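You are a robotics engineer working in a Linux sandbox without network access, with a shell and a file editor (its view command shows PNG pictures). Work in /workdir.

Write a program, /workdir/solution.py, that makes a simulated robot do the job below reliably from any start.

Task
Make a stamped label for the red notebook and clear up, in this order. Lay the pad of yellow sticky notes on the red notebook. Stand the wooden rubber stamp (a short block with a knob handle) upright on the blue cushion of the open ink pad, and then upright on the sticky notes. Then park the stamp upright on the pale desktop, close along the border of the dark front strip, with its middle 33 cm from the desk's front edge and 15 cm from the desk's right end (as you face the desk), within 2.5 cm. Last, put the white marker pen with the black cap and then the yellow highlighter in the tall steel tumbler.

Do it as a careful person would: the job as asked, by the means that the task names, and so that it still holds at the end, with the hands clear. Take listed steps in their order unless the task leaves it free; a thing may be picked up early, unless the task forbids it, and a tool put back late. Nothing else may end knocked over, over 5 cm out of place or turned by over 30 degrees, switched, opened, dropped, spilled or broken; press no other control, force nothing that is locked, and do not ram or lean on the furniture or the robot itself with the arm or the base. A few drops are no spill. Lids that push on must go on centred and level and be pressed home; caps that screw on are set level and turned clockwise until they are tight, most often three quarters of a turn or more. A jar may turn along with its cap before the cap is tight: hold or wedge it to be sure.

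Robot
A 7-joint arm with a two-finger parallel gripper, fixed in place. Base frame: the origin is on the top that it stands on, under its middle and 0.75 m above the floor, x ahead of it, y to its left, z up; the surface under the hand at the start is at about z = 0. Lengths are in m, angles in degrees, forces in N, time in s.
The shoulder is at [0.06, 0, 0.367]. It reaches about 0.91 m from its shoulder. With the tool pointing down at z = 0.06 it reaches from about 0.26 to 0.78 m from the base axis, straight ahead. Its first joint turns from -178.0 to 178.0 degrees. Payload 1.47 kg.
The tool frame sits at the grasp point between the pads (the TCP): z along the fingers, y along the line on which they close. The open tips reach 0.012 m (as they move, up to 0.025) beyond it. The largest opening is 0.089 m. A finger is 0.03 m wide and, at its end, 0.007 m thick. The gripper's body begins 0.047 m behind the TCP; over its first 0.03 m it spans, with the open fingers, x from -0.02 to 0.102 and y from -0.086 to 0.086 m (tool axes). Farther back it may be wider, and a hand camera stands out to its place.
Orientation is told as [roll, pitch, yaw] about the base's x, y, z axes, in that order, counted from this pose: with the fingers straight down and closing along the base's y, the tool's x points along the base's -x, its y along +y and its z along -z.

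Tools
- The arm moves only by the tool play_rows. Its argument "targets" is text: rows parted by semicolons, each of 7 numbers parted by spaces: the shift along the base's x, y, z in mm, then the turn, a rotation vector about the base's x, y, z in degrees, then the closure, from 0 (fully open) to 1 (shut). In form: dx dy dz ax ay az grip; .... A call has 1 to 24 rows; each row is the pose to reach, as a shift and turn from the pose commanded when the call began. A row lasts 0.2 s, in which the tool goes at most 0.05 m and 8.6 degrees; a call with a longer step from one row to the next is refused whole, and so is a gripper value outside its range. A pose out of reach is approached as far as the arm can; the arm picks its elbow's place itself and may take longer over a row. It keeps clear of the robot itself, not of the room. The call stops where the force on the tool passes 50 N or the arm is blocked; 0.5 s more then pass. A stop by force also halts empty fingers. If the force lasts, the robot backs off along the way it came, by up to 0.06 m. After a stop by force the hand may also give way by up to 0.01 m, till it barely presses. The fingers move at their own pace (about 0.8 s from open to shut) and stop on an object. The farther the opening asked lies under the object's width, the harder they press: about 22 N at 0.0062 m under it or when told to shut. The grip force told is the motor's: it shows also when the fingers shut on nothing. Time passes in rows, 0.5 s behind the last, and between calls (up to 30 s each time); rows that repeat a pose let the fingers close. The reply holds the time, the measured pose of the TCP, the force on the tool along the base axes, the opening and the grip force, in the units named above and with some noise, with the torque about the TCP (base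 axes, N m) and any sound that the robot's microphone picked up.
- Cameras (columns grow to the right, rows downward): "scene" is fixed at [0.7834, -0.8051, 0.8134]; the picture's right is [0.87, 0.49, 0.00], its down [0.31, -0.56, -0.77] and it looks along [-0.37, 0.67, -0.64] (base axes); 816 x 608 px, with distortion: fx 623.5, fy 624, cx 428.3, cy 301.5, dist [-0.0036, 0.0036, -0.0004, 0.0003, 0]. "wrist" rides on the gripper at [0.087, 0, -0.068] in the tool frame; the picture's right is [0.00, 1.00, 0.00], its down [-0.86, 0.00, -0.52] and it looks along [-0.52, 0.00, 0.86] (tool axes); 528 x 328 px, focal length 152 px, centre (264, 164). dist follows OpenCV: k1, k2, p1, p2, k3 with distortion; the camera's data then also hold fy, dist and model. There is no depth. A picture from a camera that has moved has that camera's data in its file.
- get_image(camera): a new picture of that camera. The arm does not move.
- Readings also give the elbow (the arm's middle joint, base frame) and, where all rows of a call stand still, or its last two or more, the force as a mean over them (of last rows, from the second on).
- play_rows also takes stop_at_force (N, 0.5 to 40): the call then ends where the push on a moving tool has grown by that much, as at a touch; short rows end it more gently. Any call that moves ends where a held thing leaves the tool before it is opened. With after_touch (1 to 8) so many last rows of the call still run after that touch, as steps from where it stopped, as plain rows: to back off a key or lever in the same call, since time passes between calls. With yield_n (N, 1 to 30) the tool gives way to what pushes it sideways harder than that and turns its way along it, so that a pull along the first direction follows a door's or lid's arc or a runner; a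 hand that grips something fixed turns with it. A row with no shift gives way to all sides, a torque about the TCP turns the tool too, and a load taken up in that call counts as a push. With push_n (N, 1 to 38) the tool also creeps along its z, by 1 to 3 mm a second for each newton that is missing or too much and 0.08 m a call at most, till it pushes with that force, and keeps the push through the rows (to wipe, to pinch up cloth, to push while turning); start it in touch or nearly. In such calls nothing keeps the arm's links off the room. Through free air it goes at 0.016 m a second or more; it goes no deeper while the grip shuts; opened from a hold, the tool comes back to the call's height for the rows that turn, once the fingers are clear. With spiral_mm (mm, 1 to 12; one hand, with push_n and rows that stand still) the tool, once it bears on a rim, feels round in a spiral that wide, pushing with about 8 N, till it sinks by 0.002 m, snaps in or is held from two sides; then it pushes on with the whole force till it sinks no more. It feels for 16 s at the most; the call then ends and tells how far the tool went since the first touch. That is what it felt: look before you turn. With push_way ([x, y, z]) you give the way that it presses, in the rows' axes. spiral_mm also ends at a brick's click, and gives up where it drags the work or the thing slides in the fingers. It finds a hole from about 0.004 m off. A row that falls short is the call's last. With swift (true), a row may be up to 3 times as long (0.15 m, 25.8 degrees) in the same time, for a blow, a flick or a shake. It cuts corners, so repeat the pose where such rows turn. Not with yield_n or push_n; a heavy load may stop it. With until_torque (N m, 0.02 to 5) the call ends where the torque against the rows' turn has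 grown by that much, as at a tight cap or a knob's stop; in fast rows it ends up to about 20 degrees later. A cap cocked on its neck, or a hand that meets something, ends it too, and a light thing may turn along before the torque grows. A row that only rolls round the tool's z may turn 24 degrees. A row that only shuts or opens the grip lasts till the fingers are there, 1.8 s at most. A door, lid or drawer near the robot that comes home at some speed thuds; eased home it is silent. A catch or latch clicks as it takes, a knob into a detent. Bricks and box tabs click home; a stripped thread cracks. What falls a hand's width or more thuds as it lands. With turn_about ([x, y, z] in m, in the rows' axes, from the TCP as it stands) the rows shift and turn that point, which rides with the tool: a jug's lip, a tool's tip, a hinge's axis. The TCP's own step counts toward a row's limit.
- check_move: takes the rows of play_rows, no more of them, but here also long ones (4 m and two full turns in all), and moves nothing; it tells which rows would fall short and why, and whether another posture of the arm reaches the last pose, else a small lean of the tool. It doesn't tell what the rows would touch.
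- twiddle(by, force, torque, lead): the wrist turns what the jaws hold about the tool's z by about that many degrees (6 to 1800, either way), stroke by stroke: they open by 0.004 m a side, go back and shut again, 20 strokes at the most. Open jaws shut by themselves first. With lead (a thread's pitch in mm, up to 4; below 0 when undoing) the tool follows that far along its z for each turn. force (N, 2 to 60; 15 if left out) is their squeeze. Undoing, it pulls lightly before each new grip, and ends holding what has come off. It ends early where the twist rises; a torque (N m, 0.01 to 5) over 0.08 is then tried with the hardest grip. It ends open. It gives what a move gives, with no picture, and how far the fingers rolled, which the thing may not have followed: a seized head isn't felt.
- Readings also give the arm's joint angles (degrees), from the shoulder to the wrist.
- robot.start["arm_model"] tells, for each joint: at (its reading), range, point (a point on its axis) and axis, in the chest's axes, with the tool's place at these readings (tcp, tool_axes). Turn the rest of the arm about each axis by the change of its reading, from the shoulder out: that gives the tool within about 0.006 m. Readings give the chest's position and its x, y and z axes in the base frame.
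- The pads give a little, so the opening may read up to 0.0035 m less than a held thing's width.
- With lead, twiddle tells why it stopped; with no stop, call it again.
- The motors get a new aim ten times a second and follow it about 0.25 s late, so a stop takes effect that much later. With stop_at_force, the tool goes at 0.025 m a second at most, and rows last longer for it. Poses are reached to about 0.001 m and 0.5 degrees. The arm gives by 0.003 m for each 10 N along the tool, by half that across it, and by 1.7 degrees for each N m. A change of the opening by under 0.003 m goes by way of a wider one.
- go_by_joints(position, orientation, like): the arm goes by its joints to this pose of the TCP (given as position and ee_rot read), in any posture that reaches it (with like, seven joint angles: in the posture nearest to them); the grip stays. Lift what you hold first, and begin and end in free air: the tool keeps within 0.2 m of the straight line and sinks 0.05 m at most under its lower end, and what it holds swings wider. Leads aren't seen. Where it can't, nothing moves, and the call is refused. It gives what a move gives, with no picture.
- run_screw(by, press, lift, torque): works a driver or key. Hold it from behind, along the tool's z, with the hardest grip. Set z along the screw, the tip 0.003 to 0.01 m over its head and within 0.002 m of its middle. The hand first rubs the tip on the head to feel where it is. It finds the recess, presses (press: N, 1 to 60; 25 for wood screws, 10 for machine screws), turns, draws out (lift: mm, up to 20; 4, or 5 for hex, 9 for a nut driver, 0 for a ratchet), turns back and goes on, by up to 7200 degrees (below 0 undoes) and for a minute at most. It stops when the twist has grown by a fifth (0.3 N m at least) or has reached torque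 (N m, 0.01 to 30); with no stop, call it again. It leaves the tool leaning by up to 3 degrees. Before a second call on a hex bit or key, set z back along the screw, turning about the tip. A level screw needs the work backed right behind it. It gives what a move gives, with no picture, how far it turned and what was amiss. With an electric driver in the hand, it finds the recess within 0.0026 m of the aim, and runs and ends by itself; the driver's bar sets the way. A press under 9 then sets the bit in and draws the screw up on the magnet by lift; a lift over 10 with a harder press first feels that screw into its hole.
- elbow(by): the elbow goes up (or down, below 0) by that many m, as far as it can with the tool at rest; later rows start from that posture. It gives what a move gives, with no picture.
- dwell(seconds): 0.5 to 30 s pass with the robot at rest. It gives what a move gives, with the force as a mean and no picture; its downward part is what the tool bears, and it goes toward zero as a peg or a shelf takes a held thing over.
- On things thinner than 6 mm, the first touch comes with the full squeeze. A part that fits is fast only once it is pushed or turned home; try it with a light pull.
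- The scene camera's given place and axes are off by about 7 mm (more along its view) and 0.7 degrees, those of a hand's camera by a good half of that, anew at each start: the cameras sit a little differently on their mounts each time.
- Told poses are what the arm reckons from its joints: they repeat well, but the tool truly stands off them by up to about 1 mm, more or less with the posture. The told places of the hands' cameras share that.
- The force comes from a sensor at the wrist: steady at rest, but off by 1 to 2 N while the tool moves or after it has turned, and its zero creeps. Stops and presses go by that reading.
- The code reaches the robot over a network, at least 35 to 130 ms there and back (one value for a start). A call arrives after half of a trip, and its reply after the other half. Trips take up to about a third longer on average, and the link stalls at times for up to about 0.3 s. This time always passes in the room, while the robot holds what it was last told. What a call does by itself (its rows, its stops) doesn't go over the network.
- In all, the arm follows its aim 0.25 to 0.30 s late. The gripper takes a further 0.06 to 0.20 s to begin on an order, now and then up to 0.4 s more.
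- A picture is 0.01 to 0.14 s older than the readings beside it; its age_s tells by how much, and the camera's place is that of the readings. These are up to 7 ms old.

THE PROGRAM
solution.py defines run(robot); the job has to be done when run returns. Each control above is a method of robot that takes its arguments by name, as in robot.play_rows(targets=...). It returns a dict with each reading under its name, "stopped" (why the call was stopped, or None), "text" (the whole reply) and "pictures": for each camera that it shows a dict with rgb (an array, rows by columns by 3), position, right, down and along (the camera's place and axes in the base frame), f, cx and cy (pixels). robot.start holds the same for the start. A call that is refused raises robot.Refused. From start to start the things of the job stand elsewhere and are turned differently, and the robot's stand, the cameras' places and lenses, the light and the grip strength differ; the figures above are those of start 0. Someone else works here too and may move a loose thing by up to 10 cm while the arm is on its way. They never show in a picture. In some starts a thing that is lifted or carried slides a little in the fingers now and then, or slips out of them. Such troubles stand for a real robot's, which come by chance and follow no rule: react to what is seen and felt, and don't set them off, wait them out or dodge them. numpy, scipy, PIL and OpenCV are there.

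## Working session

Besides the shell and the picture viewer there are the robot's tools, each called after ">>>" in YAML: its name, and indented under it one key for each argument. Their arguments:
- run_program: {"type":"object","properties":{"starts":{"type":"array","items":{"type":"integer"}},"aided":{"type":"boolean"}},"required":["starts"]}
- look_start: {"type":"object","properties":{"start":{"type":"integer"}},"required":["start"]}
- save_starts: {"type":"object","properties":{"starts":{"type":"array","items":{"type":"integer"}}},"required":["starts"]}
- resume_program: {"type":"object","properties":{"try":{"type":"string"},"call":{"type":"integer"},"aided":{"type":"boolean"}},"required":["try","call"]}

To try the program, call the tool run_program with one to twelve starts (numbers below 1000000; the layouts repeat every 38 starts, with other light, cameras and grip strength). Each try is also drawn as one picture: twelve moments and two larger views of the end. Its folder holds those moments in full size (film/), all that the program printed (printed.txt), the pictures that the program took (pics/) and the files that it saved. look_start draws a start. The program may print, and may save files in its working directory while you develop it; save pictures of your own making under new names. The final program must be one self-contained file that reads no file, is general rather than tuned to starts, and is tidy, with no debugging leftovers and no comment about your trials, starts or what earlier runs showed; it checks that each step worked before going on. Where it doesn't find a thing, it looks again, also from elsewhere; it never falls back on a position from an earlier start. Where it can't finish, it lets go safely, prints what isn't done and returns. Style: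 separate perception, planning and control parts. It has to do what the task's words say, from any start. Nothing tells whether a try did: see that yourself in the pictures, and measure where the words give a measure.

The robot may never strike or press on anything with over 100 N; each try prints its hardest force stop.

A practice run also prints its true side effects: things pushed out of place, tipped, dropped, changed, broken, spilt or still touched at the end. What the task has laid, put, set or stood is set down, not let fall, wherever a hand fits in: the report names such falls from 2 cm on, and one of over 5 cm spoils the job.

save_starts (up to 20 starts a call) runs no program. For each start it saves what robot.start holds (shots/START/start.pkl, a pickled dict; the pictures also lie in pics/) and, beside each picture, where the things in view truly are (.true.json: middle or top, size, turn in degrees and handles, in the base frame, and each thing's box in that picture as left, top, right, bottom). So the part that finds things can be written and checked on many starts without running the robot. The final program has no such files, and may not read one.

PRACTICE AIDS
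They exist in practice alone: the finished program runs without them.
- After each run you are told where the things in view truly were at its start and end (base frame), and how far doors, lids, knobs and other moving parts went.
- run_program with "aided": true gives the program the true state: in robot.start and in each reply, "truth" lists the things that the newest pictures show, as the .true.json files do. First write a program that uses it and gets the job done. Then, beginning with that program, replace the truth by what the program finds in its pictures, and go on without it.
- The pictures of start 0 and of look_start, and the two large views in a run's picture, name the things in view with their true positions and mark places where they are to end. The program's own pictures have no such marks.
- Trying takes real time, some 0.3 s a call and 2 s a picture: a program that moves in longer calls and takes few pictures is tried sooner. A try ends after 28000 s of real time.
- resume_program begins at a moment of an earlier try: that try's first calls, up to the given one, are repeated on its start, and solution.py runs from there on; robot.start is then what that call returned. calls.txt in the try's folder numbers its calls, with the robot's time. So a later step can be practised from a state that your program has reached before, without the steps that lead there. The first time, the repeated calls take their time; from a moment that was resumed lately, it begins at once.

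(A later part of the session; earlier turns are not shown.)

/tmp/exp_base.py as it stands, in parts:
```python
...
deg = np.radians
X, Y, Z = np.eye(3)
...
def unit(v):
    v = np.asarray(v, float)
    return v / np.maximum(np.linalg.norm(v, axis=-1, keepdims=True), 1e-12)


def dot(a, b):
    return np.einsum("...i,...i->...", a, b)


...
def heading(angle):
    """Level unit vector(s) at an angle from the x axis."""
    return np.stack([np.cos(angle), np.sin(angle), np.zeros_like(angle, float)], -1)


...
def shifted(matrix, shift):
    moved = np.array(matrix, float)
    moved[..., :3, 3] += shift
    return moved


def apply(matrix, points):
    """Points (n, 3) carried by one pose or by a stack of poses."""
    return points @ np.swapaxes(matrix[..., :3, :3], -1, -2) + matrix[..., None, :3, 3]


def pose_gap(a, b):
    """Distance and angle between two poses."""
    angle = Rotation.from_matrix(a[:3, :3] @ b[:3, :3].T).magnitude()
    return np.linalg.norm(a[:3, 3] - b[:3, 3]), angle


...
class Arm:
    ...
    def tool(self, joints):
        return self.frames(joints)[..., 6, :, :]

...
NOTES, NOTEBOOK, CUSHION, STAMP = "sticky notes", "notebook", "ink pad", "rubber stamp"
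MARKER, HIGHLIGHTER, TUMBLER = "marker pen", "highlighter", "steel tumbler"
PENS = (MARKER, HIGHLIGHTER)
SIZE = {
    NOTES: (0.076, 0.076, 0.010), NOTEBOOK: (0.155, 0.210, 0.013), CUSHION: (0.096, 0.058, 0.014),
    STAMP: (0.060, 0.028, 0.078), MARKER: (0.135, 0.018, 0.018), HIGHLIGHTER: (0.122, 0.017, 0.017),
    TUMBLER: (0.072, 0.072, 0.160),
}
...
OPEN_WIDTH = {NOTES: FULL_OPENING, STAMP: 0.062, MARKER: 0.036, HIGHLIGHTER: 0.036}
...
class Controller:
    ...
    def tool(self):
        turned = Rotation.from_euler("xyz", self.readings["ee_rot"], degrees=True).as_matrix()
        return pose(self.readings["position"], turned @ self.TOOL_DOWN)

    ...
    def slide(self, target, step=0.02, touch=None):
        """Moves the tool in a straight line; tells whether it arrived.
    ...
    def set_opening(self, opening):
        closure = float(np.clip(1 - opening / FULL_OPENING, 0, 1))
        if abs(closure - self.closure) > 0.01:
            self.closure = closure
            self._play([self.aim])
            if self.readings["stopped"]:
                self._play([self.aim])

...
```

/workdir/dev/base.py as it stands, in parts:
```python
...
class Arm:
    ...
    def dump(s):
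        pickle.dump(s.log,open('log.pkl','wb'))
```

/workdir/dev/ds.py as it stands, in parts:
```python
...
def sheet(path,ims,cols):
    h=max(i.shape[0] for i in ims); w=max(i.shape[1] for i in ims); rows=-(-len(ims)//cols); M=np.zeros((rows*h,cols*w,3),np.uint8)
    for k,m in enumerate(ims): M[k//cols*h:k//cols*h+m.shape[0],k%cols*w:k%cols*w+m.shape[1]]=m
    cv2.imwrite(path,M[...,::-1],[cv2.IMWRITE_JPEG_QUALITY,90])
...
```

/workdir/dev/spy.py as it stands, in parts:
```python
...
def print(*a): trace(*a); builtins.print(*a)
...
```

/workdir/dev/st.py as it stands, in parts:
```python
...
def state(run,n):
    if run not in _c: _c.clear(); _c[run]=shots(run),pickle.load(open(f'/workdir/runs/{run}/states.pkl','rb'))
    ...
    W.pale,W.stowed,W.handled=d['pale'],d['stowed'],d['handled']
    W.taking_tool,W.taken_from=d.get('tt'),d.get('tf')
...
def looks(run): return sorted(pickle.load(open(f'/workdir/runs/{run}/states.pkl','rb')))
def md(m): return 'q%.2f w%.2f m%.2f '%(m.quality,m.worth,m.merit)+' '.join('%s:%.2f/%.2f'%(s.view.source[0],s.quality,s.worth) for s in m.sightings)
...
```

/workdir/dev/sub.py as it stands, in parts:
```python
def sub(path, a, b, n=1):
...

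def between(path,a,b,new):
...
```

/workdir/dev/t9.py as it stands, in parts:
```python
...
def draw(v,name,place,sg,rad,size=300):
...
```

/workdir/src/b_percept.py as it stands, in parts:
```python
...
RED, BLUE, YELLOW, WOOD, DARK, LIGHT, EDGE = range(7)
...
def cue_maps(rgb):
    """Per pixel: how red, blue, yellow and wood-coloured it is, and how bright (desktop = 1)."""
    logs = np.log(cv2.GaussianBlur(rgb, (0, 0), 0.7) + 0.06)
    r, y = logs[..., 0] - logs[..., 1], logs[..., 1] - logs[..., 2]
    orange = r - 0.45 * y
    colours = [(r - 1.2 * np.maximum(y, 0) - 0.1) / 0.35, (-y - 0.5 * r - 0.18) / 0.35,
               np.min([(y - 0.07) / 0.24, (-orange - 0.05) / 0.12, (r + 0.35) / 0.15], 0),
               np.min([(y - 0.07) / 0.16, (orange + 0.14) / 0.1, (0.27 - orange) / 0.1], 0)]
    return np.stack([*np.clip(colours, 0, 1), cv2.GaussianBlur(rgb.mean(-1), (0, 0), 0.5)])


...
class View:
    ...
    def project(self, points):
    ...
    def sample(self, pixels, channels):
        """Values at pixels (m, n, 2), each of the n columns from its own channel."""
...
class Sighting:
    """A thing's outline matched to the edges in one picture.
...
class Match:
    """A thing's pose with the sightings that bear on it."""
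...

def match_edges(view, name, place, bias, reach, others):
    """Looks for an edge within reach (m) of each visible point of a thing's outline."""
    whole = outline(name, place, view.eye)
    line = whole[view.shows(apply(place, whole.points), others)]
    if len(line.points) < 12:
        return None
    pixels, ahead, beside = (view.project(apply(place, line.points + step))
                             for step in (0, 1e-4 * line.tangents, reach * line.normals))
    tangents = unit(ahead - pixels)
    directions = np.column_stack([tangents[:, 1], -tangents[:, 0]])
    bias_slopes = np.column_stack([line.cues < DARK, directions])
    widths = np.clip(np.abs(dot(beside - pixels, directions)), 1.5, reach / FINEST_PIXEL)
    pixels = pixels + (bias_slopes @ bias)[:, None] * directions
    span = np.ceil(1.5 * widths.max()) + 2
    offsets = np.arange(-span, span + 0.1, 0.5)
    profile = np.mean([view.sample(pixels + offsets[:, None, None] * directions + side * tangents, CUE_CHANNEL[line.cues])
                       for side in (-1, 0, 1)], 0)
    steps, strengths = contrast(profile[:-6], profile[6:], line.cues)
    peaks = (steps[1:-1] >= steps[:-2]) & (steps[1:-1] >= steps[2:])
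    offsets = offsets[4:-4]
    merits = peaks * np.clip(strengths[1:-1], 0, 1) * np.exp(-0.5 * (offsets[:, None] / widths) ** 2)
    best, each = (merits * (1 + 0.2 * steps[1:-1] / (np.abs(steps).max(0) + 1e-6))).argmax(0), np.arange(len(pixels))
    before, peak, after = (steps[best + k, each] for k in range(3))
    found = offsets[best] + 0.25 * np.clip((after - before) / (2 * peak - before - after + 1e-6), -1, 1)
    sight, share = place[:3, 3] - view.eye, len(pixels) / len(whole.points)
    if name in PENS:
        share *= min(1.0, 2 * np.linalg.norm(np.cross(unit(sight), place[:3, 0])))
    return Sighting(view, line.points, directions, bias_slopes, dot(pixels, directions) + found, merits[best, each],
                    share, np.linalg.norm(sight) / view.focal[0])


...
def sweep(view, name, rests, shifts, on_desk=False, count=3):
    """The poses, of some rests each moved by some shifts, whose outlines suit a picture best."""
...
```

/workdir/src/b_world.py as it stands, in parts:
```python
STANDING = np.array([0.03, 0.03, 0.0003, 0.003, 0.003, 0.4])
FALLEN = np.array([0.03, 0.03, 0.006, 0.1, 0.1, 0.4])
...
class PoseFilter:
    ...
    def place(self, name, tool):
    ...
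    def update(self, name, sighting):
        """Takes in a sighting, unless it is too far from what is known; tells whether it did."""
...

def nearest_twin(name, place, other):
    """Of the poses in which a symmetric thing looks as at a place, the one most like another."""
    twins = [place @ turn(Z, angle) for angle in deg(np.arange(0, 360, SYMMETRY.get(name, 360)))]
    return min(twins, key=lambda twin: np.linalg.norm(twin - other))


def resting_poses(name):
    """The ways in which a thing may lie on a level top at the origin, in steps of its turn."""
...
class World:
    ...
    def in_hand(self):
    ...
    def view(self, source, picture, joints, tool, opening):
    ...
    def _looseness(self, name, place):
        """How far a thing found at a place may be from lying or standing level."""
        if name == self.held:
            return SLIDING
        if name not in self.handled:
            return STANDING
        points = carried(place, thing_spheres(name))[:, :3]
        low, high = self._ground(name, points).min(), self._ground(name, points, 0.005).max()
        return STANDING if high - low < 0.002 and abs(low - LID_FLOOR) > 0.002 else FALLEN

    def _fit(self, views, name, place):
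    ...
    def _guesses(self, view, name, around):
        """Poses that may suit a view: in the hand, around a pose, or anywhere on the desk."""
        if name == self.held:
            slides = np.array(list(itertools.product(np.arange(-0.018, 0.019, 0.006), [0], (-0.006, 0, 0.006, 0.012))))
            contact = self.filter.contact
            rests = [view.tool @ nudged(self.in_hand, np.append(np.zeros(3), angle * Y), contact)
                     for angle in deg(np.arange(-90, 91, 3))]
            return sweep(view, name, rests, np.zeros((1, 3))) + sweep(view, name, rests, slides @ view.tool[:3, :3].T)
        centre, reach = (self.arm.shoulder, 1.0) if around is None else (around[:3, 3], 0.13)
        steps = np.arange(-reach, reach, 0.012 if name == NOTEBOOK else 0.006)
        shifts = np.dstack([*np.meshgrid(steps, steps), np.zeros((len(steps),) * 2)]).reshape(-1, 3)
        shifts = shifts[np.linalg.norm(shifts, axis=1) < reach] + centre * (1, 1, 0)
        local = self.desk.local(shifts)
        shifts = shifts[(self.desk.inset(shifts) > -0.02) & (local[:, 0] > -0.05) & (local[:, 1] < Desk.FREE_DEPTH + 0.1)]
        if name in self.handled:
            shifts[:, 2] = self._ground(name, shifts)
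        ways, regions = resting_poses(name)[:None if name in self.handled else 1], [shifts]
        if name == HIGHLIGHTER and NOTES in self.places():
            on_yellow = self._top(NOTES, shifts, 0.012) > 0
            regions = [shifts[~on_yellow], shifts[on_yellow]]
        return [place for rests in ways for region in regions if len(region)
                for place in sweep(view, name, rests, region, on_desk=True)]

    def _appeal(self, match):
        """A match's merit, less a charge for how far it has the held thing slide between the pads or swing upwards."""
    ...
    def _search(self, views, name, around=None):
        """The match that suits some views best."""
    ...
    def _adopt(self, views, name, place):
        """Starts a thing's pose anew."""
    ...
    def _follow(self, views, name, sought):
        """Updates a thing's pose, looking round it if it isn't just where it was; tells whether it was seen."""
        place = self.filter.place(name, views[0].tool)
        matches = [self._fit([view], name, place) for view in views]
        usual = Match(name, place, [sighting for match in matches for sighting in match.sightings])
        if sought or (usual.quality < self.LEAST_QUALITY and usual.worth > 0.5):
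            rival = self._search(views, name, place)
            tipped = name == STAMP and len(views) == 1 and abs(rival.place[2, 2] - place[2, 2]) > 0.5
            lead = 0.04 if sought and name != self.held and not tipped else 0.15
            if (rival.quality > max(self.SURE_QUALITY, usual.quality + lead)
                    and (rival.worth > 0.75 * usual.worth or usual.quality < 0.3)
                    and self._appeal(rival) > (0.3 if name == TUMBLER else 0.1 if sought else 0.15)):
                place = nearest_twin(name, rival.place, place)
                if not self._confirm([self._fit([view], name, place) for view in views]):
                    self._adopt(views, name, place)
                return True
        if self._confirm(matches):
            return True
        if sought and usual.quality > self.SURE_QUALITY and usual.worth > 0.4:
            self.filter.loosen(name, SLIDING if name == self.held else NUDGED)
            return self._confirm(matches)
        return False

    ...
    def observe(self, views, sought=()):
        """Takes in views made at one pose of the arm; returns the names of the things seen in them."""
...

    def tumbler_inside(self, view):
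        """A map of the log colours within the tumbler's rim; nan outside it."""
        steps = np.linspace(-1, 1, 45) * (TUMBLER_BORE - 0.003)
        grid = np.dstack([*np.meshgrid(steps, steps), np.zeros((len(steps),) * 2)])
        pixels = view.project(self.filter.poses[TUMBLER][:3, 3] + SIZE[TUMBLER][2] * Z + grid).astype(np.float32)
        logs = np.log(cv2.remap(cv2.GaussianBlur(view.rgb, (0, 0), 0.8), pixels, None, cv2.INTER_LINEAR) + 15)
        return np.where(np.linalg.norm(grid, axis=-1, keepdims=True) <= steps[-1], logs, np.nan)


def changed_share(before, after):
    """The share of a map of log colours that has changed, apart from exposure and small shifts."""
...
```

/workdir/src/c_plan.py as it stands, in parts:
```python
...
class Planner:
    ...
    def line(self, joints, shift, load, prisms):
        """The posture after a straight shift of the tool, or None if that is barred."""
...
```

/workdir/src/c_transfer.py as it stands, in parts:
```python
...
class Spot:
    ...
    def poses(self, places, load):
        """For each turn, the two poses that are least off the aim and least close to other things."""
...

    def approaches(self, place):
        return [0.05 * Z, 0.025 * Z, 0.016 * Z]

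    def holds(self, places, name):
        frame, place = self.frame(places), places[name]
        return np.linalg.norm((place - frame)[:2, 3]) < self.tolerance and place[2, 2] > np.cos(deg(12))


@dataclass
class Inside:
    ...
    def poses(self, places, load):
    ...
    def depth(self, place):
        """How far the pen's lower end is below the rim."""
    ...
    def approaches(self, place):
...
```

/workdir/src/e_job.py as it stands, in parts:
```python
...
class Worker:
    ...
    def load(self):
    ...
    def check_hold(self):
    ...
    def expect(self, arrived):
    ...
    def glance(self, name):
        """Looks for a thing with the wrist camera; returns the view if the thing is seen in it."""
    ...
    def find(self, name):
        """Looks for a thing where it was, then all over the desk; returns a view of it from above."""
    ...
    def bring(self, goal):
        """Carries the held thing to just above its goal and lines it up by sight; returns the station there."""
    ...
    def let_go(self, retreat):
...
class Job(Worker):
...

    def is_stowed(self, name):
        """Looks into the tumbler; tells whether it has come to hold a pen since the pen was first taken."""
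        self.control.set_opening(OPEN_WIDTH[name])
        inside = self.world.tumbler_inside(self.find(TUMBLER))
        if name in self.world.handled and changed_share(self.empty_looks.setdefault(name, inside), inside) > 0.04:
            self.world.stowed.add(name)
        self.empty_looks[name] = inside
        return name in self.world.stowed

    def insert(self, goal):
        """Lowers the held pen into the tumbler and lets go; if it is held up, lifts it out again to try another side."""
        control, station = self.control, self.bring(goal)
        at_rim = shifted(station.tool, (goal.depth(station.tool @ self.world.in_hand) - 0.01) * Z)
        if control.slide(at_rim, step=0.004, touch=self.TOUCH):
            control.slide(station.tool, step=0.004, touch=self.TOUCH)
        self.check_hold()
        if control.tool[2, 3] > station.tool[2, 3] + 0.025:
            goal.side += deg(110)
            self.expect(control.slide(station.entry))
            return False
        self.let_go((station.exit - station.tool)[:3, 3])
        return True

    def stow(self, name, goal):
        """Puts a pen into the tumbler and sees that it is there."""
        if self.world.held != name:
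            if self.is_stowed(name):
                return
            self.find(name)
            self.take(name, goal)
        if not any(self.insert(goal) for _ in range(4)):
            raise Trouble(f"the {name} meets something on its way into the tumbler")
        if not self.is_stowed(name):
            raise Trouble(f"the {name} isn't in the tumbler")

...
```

```bash
cd /workdir/dev && export OMP_NUM_THREADS=1 OPENBLAS_NUM_THREADS=1; sed -n '/def draw/,/return/p' t9.py; python3 - <<'E'
from st import *
ims=[]
for n in (130,134,137):
    W,vs,sought,T=state('024_start99',n); name=HIGHLIGHTER; place=W.filter.place(name,vs[0].tool)
    v=vs[0]; u=W._fit([v],name,place); r=W._search(vs,name,place)
    for m in (u,r):
        sg=[s for s in m.sightings if s.view is v][0]
        ims.append(draw(v,name,m.place,sg,.085,300))
        print(n,np.round(sg.weights,1).tolist())
    if n==134: ims.append(np.dstack([cv2.resize((255*v.maps[2][60:260,164:364]).astype(np.uint8),(300,300))]*3))
    print(W.filter.poses['wrist'].round(4)[:3], W.in_hand.round(3)[:3])
sheet('/tmp/ex.jpg',ims,4)
E
```

```text
def draw(v,name,place,sg,rad,size=300):
    c=v.project(apply(place,np.array([[0,0,SIZE[name][2]/2 if name not in PENS else 0]])))[0]; d=np.linalg.norm(place[:3,3]-v.eye); r=rad*v.focal[0]/d; k=size/2/r
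    A=np.array([[k,0,size/2-k*c[0]],[0,k,size/2-k*c[1]]]); m=gam(cv2.warpAffine(v.rgb.clip(0,255).astype(np.uint8),A,(size,size),flags=cv2.INTER_CUBIC))
    def pt(u): return tuple(np.round(A@np.append(u,1)).astype(int).tolist())
130 [1.0, 0.9, 1.0, 1.0, 1.0, 1.0, 1.0, 1.0, 1.0, 0.2, 0.9, 1.0, 1.0, 1.0, 1.0, 1.0, 1.0, 0.9, 0.0, 0.0, 0.5, 0.2, 1.0, 1.0, 1.0, 1.0, 1.0, 0.9, 0.9, 0.9, 0.0, 1.0, 1.0, 1.0, 1.0, 1.0, 1.0, 1.0, 1.0, 1.0, 1.0, 1.0, 1.0, 1.0, 1.0, 1.0, 1.0, 0.1, 0.0, 0.4, 0.9]
130 [0.8, 1.0, 1.0, 1.0, 1.0, 1.0, 1.0, 1.0, 1.0, 1.0, 1.0, 1.0, 1.0, 1.0, 1.0, 1.0, 1.0, 1.0, 1.0, 1.0, 1.0, 1.0, 1.0, 1.0, 1.0, 1.0, 0.8, 1.0, 1.0, 0.8, 0.7, 1.0, 0.7, 1.0, 1.0, 0.8, 1.0, 0.9, 1.0, 1.0]
[[ 1.     0.005 -0.002  0.   ]
 [-0.005  1.    -0.002  0.   ]
 [ 0.002  0.002  1.    -0.002]] [[ 0.711  0.001  0.703  0.021]
 [-0.    -1.     0.001  0.   ]
 [ 0.703 -0.001 -0.711  0.05 ]]
134 [0.9, 1.0, 0.9, 0.9, 1.0, 0.9, 0.0, 0.8, 0.8, 1.0, 0.8, 0.8, 0.7, 0.7, 0.8, 0.4, 0.9, 0.1, 0.0, 0.7, 0.8, 0.8, 0.7, 0.7, 0.7, 0.8, 0.5, 0.0, 0.4, 0.6, 0.6, 0.5, 0.5, 0.6, 1.0, 1.0, 1.0, 1.0, 1.0, 0.9, 1.0, 1.0, 1.0, 1.0, 1.0, 1.0, 0.0, 0.5, 0.7, 0.2, 0.0]
134 [0.8, 1.0, 1.0, 1.0, 1.0, 1.0, 1.0, 0.7, 0.4, 0.9, 0.9, 0.9, 0.9, 0.9, 1.0, 1.0, 1.0, 1.0, 1.0, 1.0, 1.0, 1.0, 1.0, 1.0, 1.0, 1.0, 1.0, 1.0, 1.0, 0.1, 0.3, 0.3, 1.0, 1.0, 1.0, 1.0, 1.0, 1.0, 1.0]
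[[ 1.     0.005 -0.002  0.   ]
 [-0.005  1.    -0.002  0.   ]
 [ 0.002  0.002  1.    -0.002]] [[ 0.733  0.006  0.68   0.022]
 [ 0.008 -1.     0.001  0.   ]
 [ 0.68   0.005 -0.733  0.047]]
137 [1.0, 1.0, 1.0, 1.0, 1.0, 1.0, 1.0, 1.0, 1.0, 1.0, 0.8, 0.8, 1.0, 1.0, 1.0, 1.0, 0.9, 1.0, 1.0, 1.0, 1.0, 1.0, 1.0, 1.0, 1.0, 1.0, 1.0, 1.0, 1.0, 0.2, 0.2, 0.1, 0.9, 0.9, 0.9, 0.9, 1.0, 1.0, 0.9]
137 [0.9, 1.0, 1.0, 1.0, 1.0, 1.0, 0.0, 0.8, 0.9, 0.9, 1.0, 0.9, 1.0, 1.0, 0.8, 0.0, 0.0, 0.0, 0.0, 0.4, 0.7, 0.8, 0.5, 0.4, 0.4, 0.5, 0.3, 0.2, 0.0, 0.6, 0.3, 0.5, 0.8, 0.2, 0.6, 1.0, 1.0, 1.0, 1.0, 1.0, 1.0, 1.0, 1.0, 1.0, 1.0, 1.0, 1.0, 0.9, 1.0, 0.6, 0.4, 0.0]
[[ 1.     0.005 -0.002  0.   ]
 [-0.005  1.    -0.002  0.   ]
 [ 0.002  0.002  1.    -0.002]] [[ 0.173  0.003  0.985 -0.001]
 [ 0.012 -1.     0.     0.001]
 [ 0.985  0.012 -0.173  0.054]]
```

View /tmp/ex.jpg

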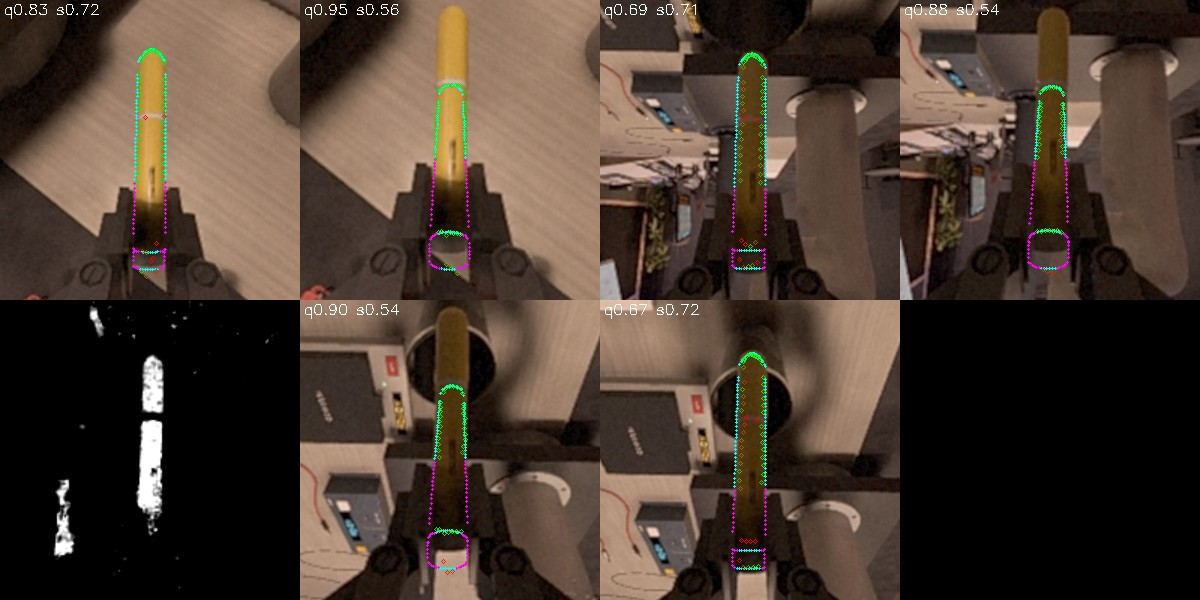

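```bash
cd /workdir/dev && cat ds.py; cat rp.py | head -50; cat rp2.sh; ls ../runs | tr '\n' ' '; cat chaos.py
```

```text
from lib import *
import glob
def shots(run):
    """list of dict(camera, pic, joints, opening, tool, truth(dict), index)"""
    L=pickle.load(open(f'/workdir/runs/{run}/log.pkl','rb')); out=[]; T={}; last=None
    for i,(n,kw,r) in enumerate(L):
        if 'position' in r: last=r
        now={}
        for t in r.get('truth') or []:
            k=t['name']+(' body' if t['name']=='ink pad' and 'centre' in t else ''); now[k]=t
        T={**T,**now}
        for cam,p in (r.get('pictures') or {}).items():
            R=Rotation.from_euler('xyz',last['ee_rot'],degrees=True).as_matrix()@np.diag([-1.,1,-1])
            out.append(dict(camera=cam,pic=p,joints=deg(last['joint angles']),opening=last['finger_gap'],grip=last['grasp_force'],tool=pose(last['position'],R),truth=T,now=now,index=i))
    return L[0][2],out
RUNS=sorted(os.path.basename(os.path.dirname(p)) for p in glob.glob('/workdir/runs/01[01]*/log.pkl')+glob.glob('/workdir/runs/009*/log.pkl'))
def proj(c,P):
    d=np.asarray(P,float)-c['position']; x=d@c['right']; y=d@c['down']; z=d@c['along']
    return np.stack([c['f']*x/z+c['cx'],c.get('fy',c['f'])*y/z+c['cy']],-1)
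def sheet(path,ims,cols):
    h=max(i.shape[0] for i in ims); w=max(i.shape[1] for i in ims); rows=-(-len(ims)//cols); M=np.zeros((rows*h,cols*w,3),np.uint8)
    for k,m in enumerate(ims): M[k//cols*h:k//cols*h+m.shape[0],k%cols*w:k%cols*w+m.shape[1]]=m
    cv2.imwrite(path,M[...,::-1],[cv2.IMWRITE_JPEG_QUALITY,90])
def gam(m): return (255*(m/255.)**.7).astype(np.uint8)
def crop(p,centre,radius,size=160):
    c=proj(p,centre); d=(np.asarray(centre)-p['position'])@p['along']; r=radius*p['f']/d
    if d<=0: return np.zeros((size,size,3),np.uint8)
    k=size/2/r; A=np.array([[k,0,size/2-k*c[0]],[0,k,size/2-k*c[1]]])
    return gam(cv2.warpAffine(p['rgb'],A,(size,size),flags=cv2.INTER_CUBIC))
# replay logged runs through the World
from t12 import *
from t9 import draw
def replay(run,verbose=False,hook=None):
    L=pickle.load(open(f'/workdir/runs/{run}/log.pkl','rb')); S,sh=shots(run); arm=Arm(S); W=World(arm); t0=time.time()
    vs=[W.view(s['camera'],s['pic'],s['joints'],s['tool'],s['opening']) for s in sh[:6]]
    W.survey(vs); W.desk.measure([v for v in vs if v.source=='wrist']); T=true_places(sh[5]['truth']); d=W.desk
    print(run,' '.join(err(n,W.places()[n],T[n]) if n in W.places() else n+' NONE' for n in World.ORDER),'| %.1f %.3f f%.3f e%.3f'%(np.degrees(yaw_of(d.frame)),d.frame[:3,3]@d.frame[:3,1],d.front,d.end),'%.1fs'%(time.time()-t0))
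    byi={s['index']:s for s in sh[6:]}; out=[]; ad=W._adopt
    def adopt(vs,nm,pl): m=W._fit(vs,nm,pl); out.append('ADOPT[%d %s q%.2f s%.2f d%.0f]'%(i,nm[:6],m.quality,m.worth,1000*pose_gap(pl,W.filter.place(nm,vs[0].tool))[0])); ad(vs,nm,pl)
    W._adopt=adopt
    for i,(n,kw,r) in enumerate(L):
        if i<=sh[5]['index']: continue
        if 'position' in r:
            tool=pose(r['position'],Rotation.from_euler('xyz',r['ee_rot'],degrees=True).as_matrix()@np.diag([-1.,1,-1])); g=r['grasp_force']>10 and r['finger_gap']>.008
            if g and not W.held:
                nm=min((k for k in HELD_WIDTH if k in W.places()),key=lambda k:abs(HELD_WIDTH[k]-r['finger_gap'])*5+np.linalg.norm((W.places()[k]-tool)[:3,3]))
                out.append('TAKE '+err(nm,W.places()[nm],T[nm])); W.take(nm,tool)
            elif W.held and not g:
                nm=W.held; W.release(tool)
                if nm in PENS and r['finger_gap']>.02: W.stowed.add(nm)
        if i in byi and i-1 not in byi:
            ss=[byi[k] for k in (i,i+1) if k in byi]; s=ss[0]; T=true_places(s['truth']); v=[W.view(s['camera'],s['pic'],s['joints'],s['tool'],s['opening']) for s in ss]
            P=W.places(); near=min(P,key=lambda k:np.linalg.norm((T[k]-s['tool'])[:2,3]))
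            seen=W.observe(v,[near] if s['camera']=='wrist' else [])
            if near not in seen and s['camera']=='wrist' and not W.held and np.linalg.norm((T[near]-s['tool'])[:2,3])<.1: out.append('unseen[%d %s]'%(i,near[:6]))
            if W.held and W.held in s['now']:
                p=W.filter.place(W.held,s['tool']); c=apply(p,np.array([[0,0,0 if W.held in PENS else SIZE[W.held][2]/2]]))[0]; e=1000*np.linalg.norm(c-s['now'][W.held]['centre'])
                if e>4 or verbose: out.append('held[%d %s %s %.0fmm%s]'%(i,W.held[:6],s['camera'][0],e,'' if W.held in seen else ' unseen'))
            if hook: hook(W,v,s,T)
    print('    ',' '.join(out),'| %.0fs'%(time.time()-t0),(1000*W.filter.poses['wrist'][:3,3]).round(1),flush=True)
    return W
if __name__=='__main__':
    for run in sys.argv[1:] or RUNS: replay(run)
(python rp.py 009_start0 010_start1 010_start2 010_start3 010_start6 011_start10 > o1.txt 2>&1 &); python rp.py 011_start12 011_start13 011_start19 011_start34 011_start4 011_start5 011_start7 > o2.txt 2>&1; sleep 10; cat o1.txt o2.txt | sed 's/TAKE //g; s/  */ /g; s/-0\b/0/g'
002_start1 004_start0 005_start0 006_start0 007_start0 008_start0 009_start0 010_start1 010_start2 010_start3 010_start6 011_start10 011_start12 011_start13 011_start19 011_start34 011_start4 011_start5 011_start7 012_start18 012_start38 013_start14 014_start10 014_start13 014_start19 014_start22 014_start35 014_start37 015_start10 015_start19 015_start22 015_start35 015_start37 015_start6 016_start10 016_start19 016_start8 017_start11 017_start15 017_start19 018_start76 018_start77 018_start78 018_start79 018_start80 018_start81 018_start83 018_start88 018_start89 019_start78 020_start78 021_start78 022_start78 023_start78 024_start100 024_start101 024_start90 024_start92 024_start93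 024_start94 024_start96 024_start97 024_start99 

# Development only: lets go of the held thing on its way, to practise picking up fallen things.
_rng=np.random.default_rng(); _drops={}
_bring=Worker.bring
def _dropping(J,goal):
    name=J.world.held; c=J.control; key=(name,goal.base,round(getattr(goal,'tolerance',0),3))
    if key not in _drops and getattr(goal,'tolerance',0)!=.05 and _rng.uniform()<CHAOS[name]:
        _drops[key]=1
        st=next(J.planner.puts(J.load,goal,c.joints),None)
        route=st and J.planner.route(c.joints,st.entry_joints,J.load,J.planner.obstacles())
        if route:
            k=_rng.integers(len(route))
            for q in route[:k]: c.follow(q)
            c.follow(c.joints+_rng.uniform(.1,.95)*(route[k]-c.joints))
            trace('   CHAOS drop',name,c.tool[:3,3].round(3))
            c.closure=0.; kick=heading(_rng.uniform(0,7))
            c._play([shifted(c.aim,.004*k*kick) for k in (1,2,3,4)]); c.set_opening(0); J.check_hold()
    return _bring(J,goal)
Worker.bring=_dropping
CHAOS={NOTES:.5,STAMP:.8,MARKER:.7,HIGHLIGHTER:.7}
```

```bash
cd /workdir/dev && cat lib.py | head -20; cat > rg.py <<'E'
"""Regression over the looks of logged runs: rg.py TAG [held] [prefixes]; compare: rg.py cmp A B"""
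import sys
from st import *
from multiprocessing import Pool
def one(a):
    run,held=a; out={}
    try: ns=looks(run)
    except Exception: return out
    for n in ns:
        try: W,vs,sought,T=state(run,n)
        except Exception as e: continue
        if not vs or (held and not W.held): continue
        seen=W.observe(vs,sought)
        for name in {*sought,W.held}-{None}:
            if name not in T or name not in W.filter.poses: continue
            p=W.filter.place(name,vs[0].tool); c=apply(p,np.array([[0,0,0 if name in PENS else SIZE[name][2]*(1 if name==CUSHION else .5)]]))[0]
            e=1000*np.linalg.norm(c-(T[name].get('centre') or T[name]['top']))
            if e<400: out[run,n,name]=(e,name in seen,name==W.held)
    return out
if __name__=='__main__':
    if sys.argv[1]=='cmp':
        A,B=(pickle.load(open('/tmp/rg_%s.pkl'%t,'rb')) for t in sys.argv[2:4]); K=sorted(set(A)&set(B))
        for name in SIZE:
            for h in (False,True):
                k=[x for x in K if x[2]==name and A[x][2]==h]
                if k: print('%-13s held=%d n=%d'%(name,h,len(k)),' | '.join('med %.1f p90 %.1f >6: %d unseen %d'%(np.median([R[x][0] for x in k]),np.percentile([R[x][0] for x in k],90),sum(R[x][0]>6 for x in k),sum(not R[x][1] for x in k)) for R in (A,B)))
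        for x in K:
            if abs(A[x][0]-B[x][0])>4 or A[x][1]!=B[x][1] or (B[x][2] and B[x][0]>7 and B[x][1]): print(x[0],x[1],x[2][:6],'H' if A[x][2] else '','%.0f%s -> %.0f%s'%(A[x][0],'' if A[x][1] else 'u',B[x][0],'' if B[x][1] else 'u'))
    else:
        held='held' in sys.argv; pre=[a for a in sys.argv[2:] if a!='held'] or ['015','016','017','018','024']
        runs=[os.path.basename(os.path.dirname(p)) for q in pre for p in sorted(glob.glob('/workdir/runs/%s*/states.pkl'%q))]
        R={}
        for o in Pool(2).imap_unordered(one,[(r,held) for r in runs]): R.update(o)
        pickle.dump(R,open('/tmp/rg_%s.pkl'%sys.argv[1],'wb')); print(len(R))
E
export OMP_NUM_THREADS=1 OPENBLAS_NUM_THREADS=1; time python3 rg.py base && python3 rg.py cmp base base
```

```text
import pickle, json, time, sys, os
_g = globals()
for _f in ('a_head','b_percept','b_desk','b_world','c_plan','c_transfer','d_control','e_job'):
    _p=f'/workdir/src/{_f}.py'
    if os.path.exists(_p): exec(compile(open(_p).read(), _p, 'exec'), _g)
np.set_printoptions(precision=3, suppress=True, linewidth=200)
def start(s): return pickle.load(open(f'/workdir/shots/{s}/start.pkl','rb'))
def truth(s):
    T={}
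    for c in ('scene','wrist'):
        for t in json.load(open(f'/workdir/shots/{s}/pics/000_{c}.true.json'))['things']: T.setdefault(t['name'],t)
    return T
def true_places(T):
    o={}
    for n,t in T.items():
        if n in SIZE:
            c=np.array(t.get('centre') or t['top'])
            z=c[2] if n in PENS else (0 if n==CUSHION else t['foot_top_z'][0])
            o[n]=level_pose(c[0],c[1],z,deg(t['yaw']))
    return o
1529
sticky notes  held=0 n=196 med 1.4 p90 2.7 >6: 1 unseen 1 | med 1.4 p90 2.7 >6: 1 unseen 1
sticky notes  held=1 n=65 med 1.3 p90 2.8 >6: 1 unseen 1 | med 1.3 p90 2.8 >6: 1 unseen 1
notebook      held=0 n=31 med 4.0 p90 5.1 >6: 1 unseen 0 | med 4.0 p90 5.1 >6: 1 unseen 0
ink pad       held=0 n=31 med 1.1 p90 1.8 >6: 0 unseen 0 | med 1.1 p90 1.8 >6: 0 unseen 0
rubber stamp  held=0 n=535 med 1.7 p90 5.8 >6: 48 unseen 6 | med 1.7 p90 5.8 >6: 48 unseen 6
rubber stamp  held=1 n=174 med 1.9 p90 3.5 >6: 4 unseen 1 | med 1.9 p90 3.5 >6: 4 unseen 1
marker pen    held=0 n=88 med 1.6 p90 2.4 >6: 0 unseen 0 | med 1.6 p90 2.4 >6: 0 unseen 0
marker pen    held=1 n=67 med 2.0 p90 2.9 >6: 0 unseen 0 | med 2.0 p90 2.9 >6: 0 unseen 0
highlighter   held=0 n=94 med 1.7 p90 2.5 >6: 3 unseen 0 | med 1.7 p90 2.5 >6: 3 unseen 0
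highlighter   held=1 n=63 med 2.5 p90 5.0 >6: 4 unseen 1 | med 2.5 p90 5.0 >6: 4 unseen 1
steel tumbler held=0 n=185 med 1.4 p90 2.2 >6: 0 unseen 0 | med 1.4 p90 2.2 >6: 0 unseen 0
017_start15 94 rubber H 8 -> 8
017_start19 209 highli H 8 -> 8
024_start99 134 highli H 21 -> 21
024_start99 137 highli H 22 -> 22
real	7m44.957s
user	14m35.053s
sys	0m6.411s
```

```bash
cd /workdir/dev && export OMP_NUM_THREADS=1 OPENBLAS_NUM_THREADS=1; cat sub.py; python3 - <<'E'
from sub import *
sub('b_percept','''    colours = [(r - 1.2 * np.maximum(y, 0) - 0.1) / 0.35, (-y - 0.5 * r - 0.18) / 0.35,
               np.min([(y - 0.07) / 0.24, (-orange - 0.05) / 0.12, (r + 0.35) / 0.15], 0),
''','''    yellow = np.min([(y - 0.07) / 0.24, (-orange - 0.05) / 0.12, (r + 0.35) / 0.15], 0)
    # The closing bridges the white ring under the highlighter's cap, which would pass for the pen's end.
    yellow = cv2.morphologyEx(yellow, cv2.MORPH_CLOSE, cv2.getStructuringElement(cv2.MORPH_ELLIPSE, (7, 7)))
    colours = [(r - 1.2 * np.maximum(y, 0) - 0.1) / 0.35, (-y - 0.5 * r - 0.18) / 0.35, yellow,
''')
E
python3 - <<'E'
from st import *
ims=[]
for n in (130,134,137):
    W,vs,sought,T=state('024_start99',n); name=HIGHLIGHTER; place=W.filter.place(name,vs[0].tool)
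    us=[W._fit([v],name,place) for v in vs]; r=W._search(vs,name,place)
    print(n,'usual',[md(m) for m in us]); print('  rival',md(r),'appeal %.2f'%W._appeal(r),'gap %.3f %.2f'%pose_gap(r.place,place))
    v=vs[0]; ims.append(np.dstack([cv2.resize((255*v.maps[2][60:260,164:364]).astype(np.uint8),(300,300))]*3))
v=vs[1]; ims.append(np.dstack([cv2.resize((255*v.maps[2]).astype(np.uint8),(400,300))]*3))
sheet('/tmp/ex.jpg',ims,4)
E
```

```text
def sub(path, a, b, n=1):
    path='/workdir/src/'+path+'.py' if '/' not in path else path
    s=open(path).read(); assert s.count(a)>=1, (path,a); open(path,'w').write(s.replace(a,b) if n==0 else s.replace(a,b,n))

def between(path,a,b,new):
    p='/workdir/src/'+path+'.py'; s=open(p).read(); i=s.index(a); j=s.index(b,i) if b else len(s); open(p,'w').write(s[:i]+new+s[j:])
130 usual ['q0.84 w0.72 m0.32 w:0.84/0.72']
  rival q0.85 w0.57 m0.25 w:0.85/0.57 appeal 0.25 gap 0.023 0.57
134 usual ['q0.67 w0.71 m0.19 w:0.67/0.71', 'q0.00 w0.00 m-0.00 ']
  rival q0.87 w0.54 m0.25 w:0.87/0.54 appeal 0.25 gap 0.024 0.65
137 usual ['q0.87 w0.56 m0.26 w:0.87/0.56', 'q0.54 w0.25 m0.04 s:0.54/0.25']
  rival q0.75 w1.10 m0.39 w:0.69/0.73 s:0.88/0.37 appeal 0.36 gap 0.021 0.58
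```

View /tmp/ex.jpg

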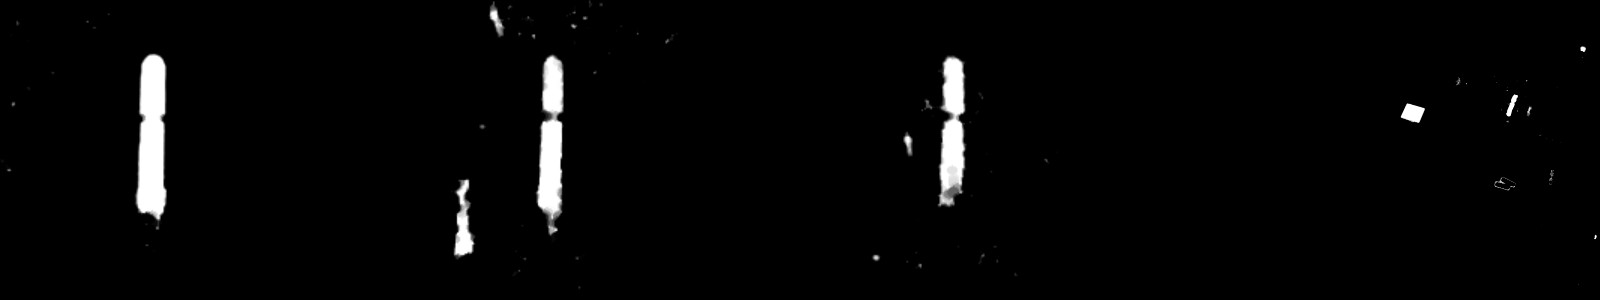

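```bash
cd /workdir/dev && export OMP_NUM_THREADS=1 OPENBLAS_NUM_THREADS=1; python3 - <<'E'
from sub import *
sub('b_percept','''    yellow = np.min([(y - 0.07) / 0.24, (-orange - 0.05) / 0.12, (r + 0.35) / 0.15], 0)
    # The closing bridges the white ring under the highlighter's cap, which would pass for the pen's end.
    yellow = cv2.morphologyEx(yellow, cv2.MORPH_CLOSE, cv2.getStructuringElement(cv2.MORPH_ELLIPSE, (7, 7)))
    colours = [(r - 1.2 * np.maximum(y, 0) - 0.1) / 0.35, (-y - 0.5 * r - 0.18) / 0.35, yellow,
''','''    colours = [(r - 1.2 * np.maximum(y, 0) - 0.1) / 0.35, (-y - 0.5 * r - 0.18) / 0.35,
               np.min([(y - 0.07) / 0.24, (-orange - 0.05) / 0.12, (r + 0.35) / 0.15], 0),
''')
sub('b_percept','''    pixels, ahead, beside = (view.project(apply(place, line.points + step))
                             for step in (0, 1e-4 * line.tangents, reach * line.normals))
''','''    pixels, ahead, beside, beyond = (view.project(apply(place, line.points + step))
                                     for step in (0, 1e-4 * line.tangents, reach * line.normals, 0.012 * line.normals))
''')
sub('b_percept','''    best, each = (merits''','''    if name == HIGHLIGHTER:
        # The white ring under the cap isn't the pen's end: the yellow goes on beyond it.
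        merits *= 1 - 0.95 * view.sample(beyond[None], YELLOW)
    best, each = (merits''')
sub('b_world','''            if (rival.quality > max(self.SURE_QUALITY, usual.quality + lead)
                    and (rival.worth > 0.75 * usual.worth or usual.quality < 0.3)
                    and self._appeal(rival) >''','''            leads = rival.quality > usual.quality + lead and (rival.worth > 0.75 * usual.worth or usual.quality < 0.3)
            if (rival.quality > self.SURE_QUALITY and (leads or self._appeal(rival) > max(usual.merit, 0) + lead + 0.03)
                    and self._appeal(rival) >''')
E
python3 - <<'E'
from st import *
ims=[]
for n in (130,134,137):
    W,vs,sought,T=state('024_start99',n); name=HIGHLIGHTER; place=W.filter.place(name,vs[0].tool)
    us=[W._fit([v],name,place) for v in vs]; r=W._search(vs,name,place)
    print(n,'usual',[md(m) for m in us]); print('  rival',md(r),'appeal %.2f'%W._appeal(r),'gap %.3f %.2f'%pose_gap(r.place,place))
E
```

```text
130 usual ['q0.83 w0.72 m0.31 w:0.83/0.72']
  rival q0.83 w0.57 m0.25 w:0.83/0.57 appeal 0.24 gap 0.024 0.59
134 usual ['q0.69 w0.71 m0.20 w:0.69/0.71', 'q0.00 w0.00 m-0.00 ']
  rival q0.79 w0.54 m0.21 w:0.79/0.54 appeal 0.21 gap 0.024 0.66
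137 usual ['q0.81 w0.54 m0.22 w:0.81/0.54', 'q0.58 w0.26 m0.05 s:0.58/0.26']
  rival q0.74 w1.09 m0.37 w:0.67/0.72 s:0.88/0.37 appeal 0.34 gap 0.022 0.58
```

```bash
cd /workdir/dev && export OMP_NUM_THREADS=1 OPENBLAS_NUM_THREADS=1; python3 - <<'E'
from sub import *
sub('b_percept','''    pixels, ahead, beside, beyond = (view.project(apply(place, line.points + step))
                                     for step in (0, 1e-4 * line.tangents, reach * line.normals, 0.012 * line.normals))
''','''    pixels, ahead, beside = (view.project(apply(place, line.points + step))
                             for step in (0, 1e-4 * line.tangents, reach * line.normals))
''')
sub('b_percept','''    if name == HIGHLIGHTER:
        # The white ring under the cap isn't the pen's end: the yellow goes on beyond it.
        merits *= 1 - 0.95 * view.sample(beyond[None], YELLOW)
    best, each = (merits''','''    best, each = (merits''')
sub('b_percept','''    return Sighting(view, line.points, directions, bias_slopes, dot(pixels, directions) + found, merits[best, each],
                    share, np.linalg.norm(sight) / view.focal[0])
''','''    weights = merits[best, each]
    if name == HIGHLIGHTER:
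        weights[line.points[:, 0] > 0.05] *= 1 - 0.95 * yellow_beyond_tip(view, place)
    return Sighting(view, line.points, directions, bias_slopes, dot(pixels, directions) + found, weights,
                    share, np.linalg.norm(sight) / view.focal[0])
''')
sub('b_percept','''def match_edges(''','''def yellow_beyond_tip(view, place):
    """From 0 to 1; it is high where the white ring under the highlighter's cap is mistaken for the pen's end."""
    tip, further = view.project(apply(place, np.outer((0.055, 0.061), X)))
    radius = view.focal[0] * SIZE[HIGHLIGHTER][1] / 2 / np.linalg.norm(place[:3, 3] - view.eye)
    return view.sample((further + np.outer((1.4, 1.9), radius * unit(further - tip)))[None], YELLOW).mean()


def match_edges(''')
E
python3 - <<'E'
from st import *
ims=[]
for n in (130,134,137):
    W,vs,sought,T=state('024_start99',n); name=HIGHLIGHTER; place=W.filter.place(name,vs[0].tool)
    us=[W._fit([v],name,place) for v in vs]; r=W._search(vs,name,place)
    print(n,'usual',[md(m) for m in us]); print('  rival',md(r),'appeal %.2f'%W._appeal(r),'gap %.3f %.2f'%pose_gap(r.place,place))
E
```

```text
130 usual ['q0.83 w0.72 m0.31 w:0.83/0.72']
  rival q0.76 w0.57 m0.20 w:0.76/0.57 appeal 0.19 gap 0.024 0.59
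134 usual ['q0.69 w0.71 m0.20 w:0.69/0.71', 'q0.00 w0.00 m-0.00 ']
  rival q0.73 w0.70 m0.23 w:0.73/0.70 appeal 0.19 gap 0.008 0.08
137 usual ['q0.69 w0.55 m0.16 w:0.69/0.55', 'q0.28 w0.24 m-0.03 s:0.28/0.24']
  rival q0.75 w1.09 m0.38 w:0.67/0.72 s:0.90/0.37 appeal 0.35 gap 0.022 0.58
```

```bash
cd /workdir/dev && export OMP_NUM_THREADS=1 OPENBLAS_NUM_THREADS=1; python3 - <<'E'
from sub import *
sub('b_world','''        if name not in self.handled:
            return STANDING
        points =''','''        if name not in self.handled:
            return STANDING
        if place[2, 3] > SIZE[TUMBLER][2]:
            return FALLEN
        points =''')
sub('b_world','''        steps = np.arange(-reach, reach, 0.012 if name == NOTEBOOK else 0.006)
        shifts = np.dstack([*np.meshgrid(steps, steps), np.zeros((len(steps),) * 2)]).reshape(-1, 3)
        shifts = shifts[np.linalg.norm(shifts, axis=1) < reach] + centre * (1, 1, 0)
''','''        shifts = disc(reach, 0.012 if name == NOTEBOOK else 0.006) + centre * (1, 1, 0)
''')
sub('b_world','''def nearest_twin(''','''def disc(radius, spacing):
    """Points of a level grid within a radius of the origin."""
    steps = np.arange(-radius, radius, spacing)
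    points = np.dstack([*np.meshgrid(steps, steps), np.zeros((len(steps),) * 2)]).reshape(-1, 3)
    return points[np.linalg.norm(points, axis=1) < radius]


def nearest_twin(''')
sub('b_world','''    def tumbler_inside(self, view):''','''    def lies_on_rim(self, view, name):
        """Tells whether a pen is seen lying across the tumbler's rim, and notes its pose if so."""
        rim = self.filter.poses[TUMBLER][:3, 3] + SIZE[TUMBLER][2] * Z
        places = sweep(view, name, resting_poses(name)[0], rim + disc(SIZE[TUMBLER][0] / 2, 0.004))
        match = max((self._fit([view], name, place) for place in places), key=self._appeal, default=Match(name, rim, []))
        if match.merit > 0.25:
            self._adopt([view], name, match.place)
        return match.merit > 0.25

    def tumbler_inside(self, view):''')
sub('c_transfer','''    def approaches(self, place):
        return [(self.depth(place) + gap) * Z - self.lower_offset * heading(self.side) for gap in (0.03, 0.015)]
''','''    def approaches(self, place):
        return [(self.depth(place) + gap) * Z - self.lower_offset * heading(self.side) for gap in (0.03, 0.015)]

    def takes(self, places, place):
        """Whether a pen at a place hangs into the tumbler."""
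        lower_end = place[:3, 3] - np.copysign(self.length / 2, place[2, 0]) * place[:3, 0] - places[TUMBLER][:3, 3]
        return np.hypot(*lower_end[:2]) < SIZE[TUMBLER][0] / 2 + 0.005 and lower_end[2] < SIZE[TUMBLER][2] - 0.03
''')
between('e_job','    def is_stowed(','    def stow(','''    def is_stowed(self, name):
        """Looks into the tumbler; tells whether it has come to hold a pen since the pen was first taken."""
        world = self.world
        self.control.set_opening(OPEN_WIDTH[name])
        view = self.find(TUMBLER)
        inside = world.tumbler_inside(view)
        if name in world.handled and world.lies_on_rim(view, name):
            return False
        if name in world.handled and changed_share(self.empty_looks.setdefault(name, inside), inside) > 0.04:
            world.stowed.add(name)
        self.empty_looks[name] = inside
        return name in world.stowed

    def insert(self, goal):
        """Lowers the held pen into the tumbler and lets go; if it doesn't go in, lifts it again to try another side."""
        control, world, station = self.control, self.world, self.bring(goal)
        at_rim = shifted(station.tool, (goal.depth(station.tool @ world.in_hand) - 0.01) * Z)
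        if control.slide(at_rim, step=0.004, touch=self.TOUCH):
            control.slide(station.tool, step=0.004, touch=self.TOUCH)
        self.check_hold()
        self.glance(world.held)
        if control.tool[2, 3] > station.tool[2, 3] + 0.025 or not goal.takes(world.places(), control.tool @ world.in_hand):
            goal.side += deg(110)
            self.expect(control.slide(station.entry))
            return False
        self.let_go((station.exit - station.tool)[:3, 3])
        return True

''')
E
cat > w1.py <<'E'
# rim test on all logged tumbler looks; stamp quality real/phantom
from st import *
from multiprocessing import Pool
def one(run):
    rim=[];sq=[]
    for n in looks(run):
        W,vs,sought,T=state(run,n)
        if not vs or W.held: continue
        if TUMBLER in sought and vs[0].source=='wrist':
            for name in PENS:
                if name in W.handled and name not in W.stowed:
                    W.observe(vs,sought); v=vs[0]; r=W.filter.poses[TUMBLER][:3,3]+.16*Z
                    ms=[W._fit([v],name,p) for p in sweep(v,name,resting_poses(name)[0],r+disc(.036,.004))]
                    m=max(ms,key=W._appeal,default=None); rim.append((name[:2],round(m.merit,2) if m else -1,run,n))
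        if STAMP in sought and vs[0].source=='wrist' and STAMP in T and run[:3] in('015','016','017') or (run=='018_start78' and STAMP in sought and n<260 and vs[0].source=='wrist'):
            if STAMP in W.observe(vs,sought):
                p=W.filter.poses[STAMP]; m=W._fit(vs[:1],STAMP,p); e=np.linalg.norm(apply(p,.039*Z[None])[0]-T[STAMP]['centre'])
                sq.append((e<.02,round(m.quality,2),round(m.worth,2),round(np.linalg.norm(vs[0].eye-p[:3,3]),2),p[2,2]>.7,run,n))
    return rim,sq
if __name__=='__main__':
    runs=[os.path.basename(os.path.dirname(p)) for q in ['015','016','017','018','024'] for p in sorted(glob.glob('/workdir/runs/%s*/states.pkl'%q))]
    R=Pool(2).map(one,runs,1); rim=sum((r[0] for r in R),[]); sq=sum((r[1] for r in R),[])
    for k in('ma','hi'): print(sorted([r for r in rim if r[0]==k],key=lambda r:-r[1])[:5])
    pickle.dump(sq,open('/tmp/sq.pkl','wb'))
    for real in(1,0):
        for up in(1,0):
            q=[s[1] for s in sq if s[0]==real and s[4]==up and s[3]>.17]
            if q: print('real',real,'upright',up,len(q),np.percentile(q,[0,5,25,50,75,95,100]))
E
time python3 w1.py
```

```text
[('ma', np.float64(0.06), '024_start96', 175), ('ma', np.float64(0.05), '016_start8', 119), ('ma', np.float64(0.05), '018_start80', 115), ('ma', np.float64(0.05), '024_start90', 118), ('ma', np.float64(0.02), '016_start10', 162)]
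[('hi', np.float64(0.47), '024_start99', 145), ('hi', np.float64(-0.0), '017_start15', 172), ('hi', np.float64(-0.14), '024_start93', 147), ('hi', np.float64(-0.15), '018_start88', 139), ('hi', np.float64(-0.23), '017_start19', 236)]
real 1 upright 1 113 [0.64  0.766 0.85  0.89  0.92  0.954 0.97 ]
real 1 upright 0 153 [0.65  0.73  0.8   0.83  0.87  0.894 0.95 ]
real 0 upright 1 32 [0.49  0.536 0.62  0.66  0.74  0.84  0.85 ]
real 0 upright 0 5 [0.    0.126 0.63  0.64  0.68  0.728 0.74 ]
real	2m23.817s
user	4m20.930s
sys	0m5.036s
```

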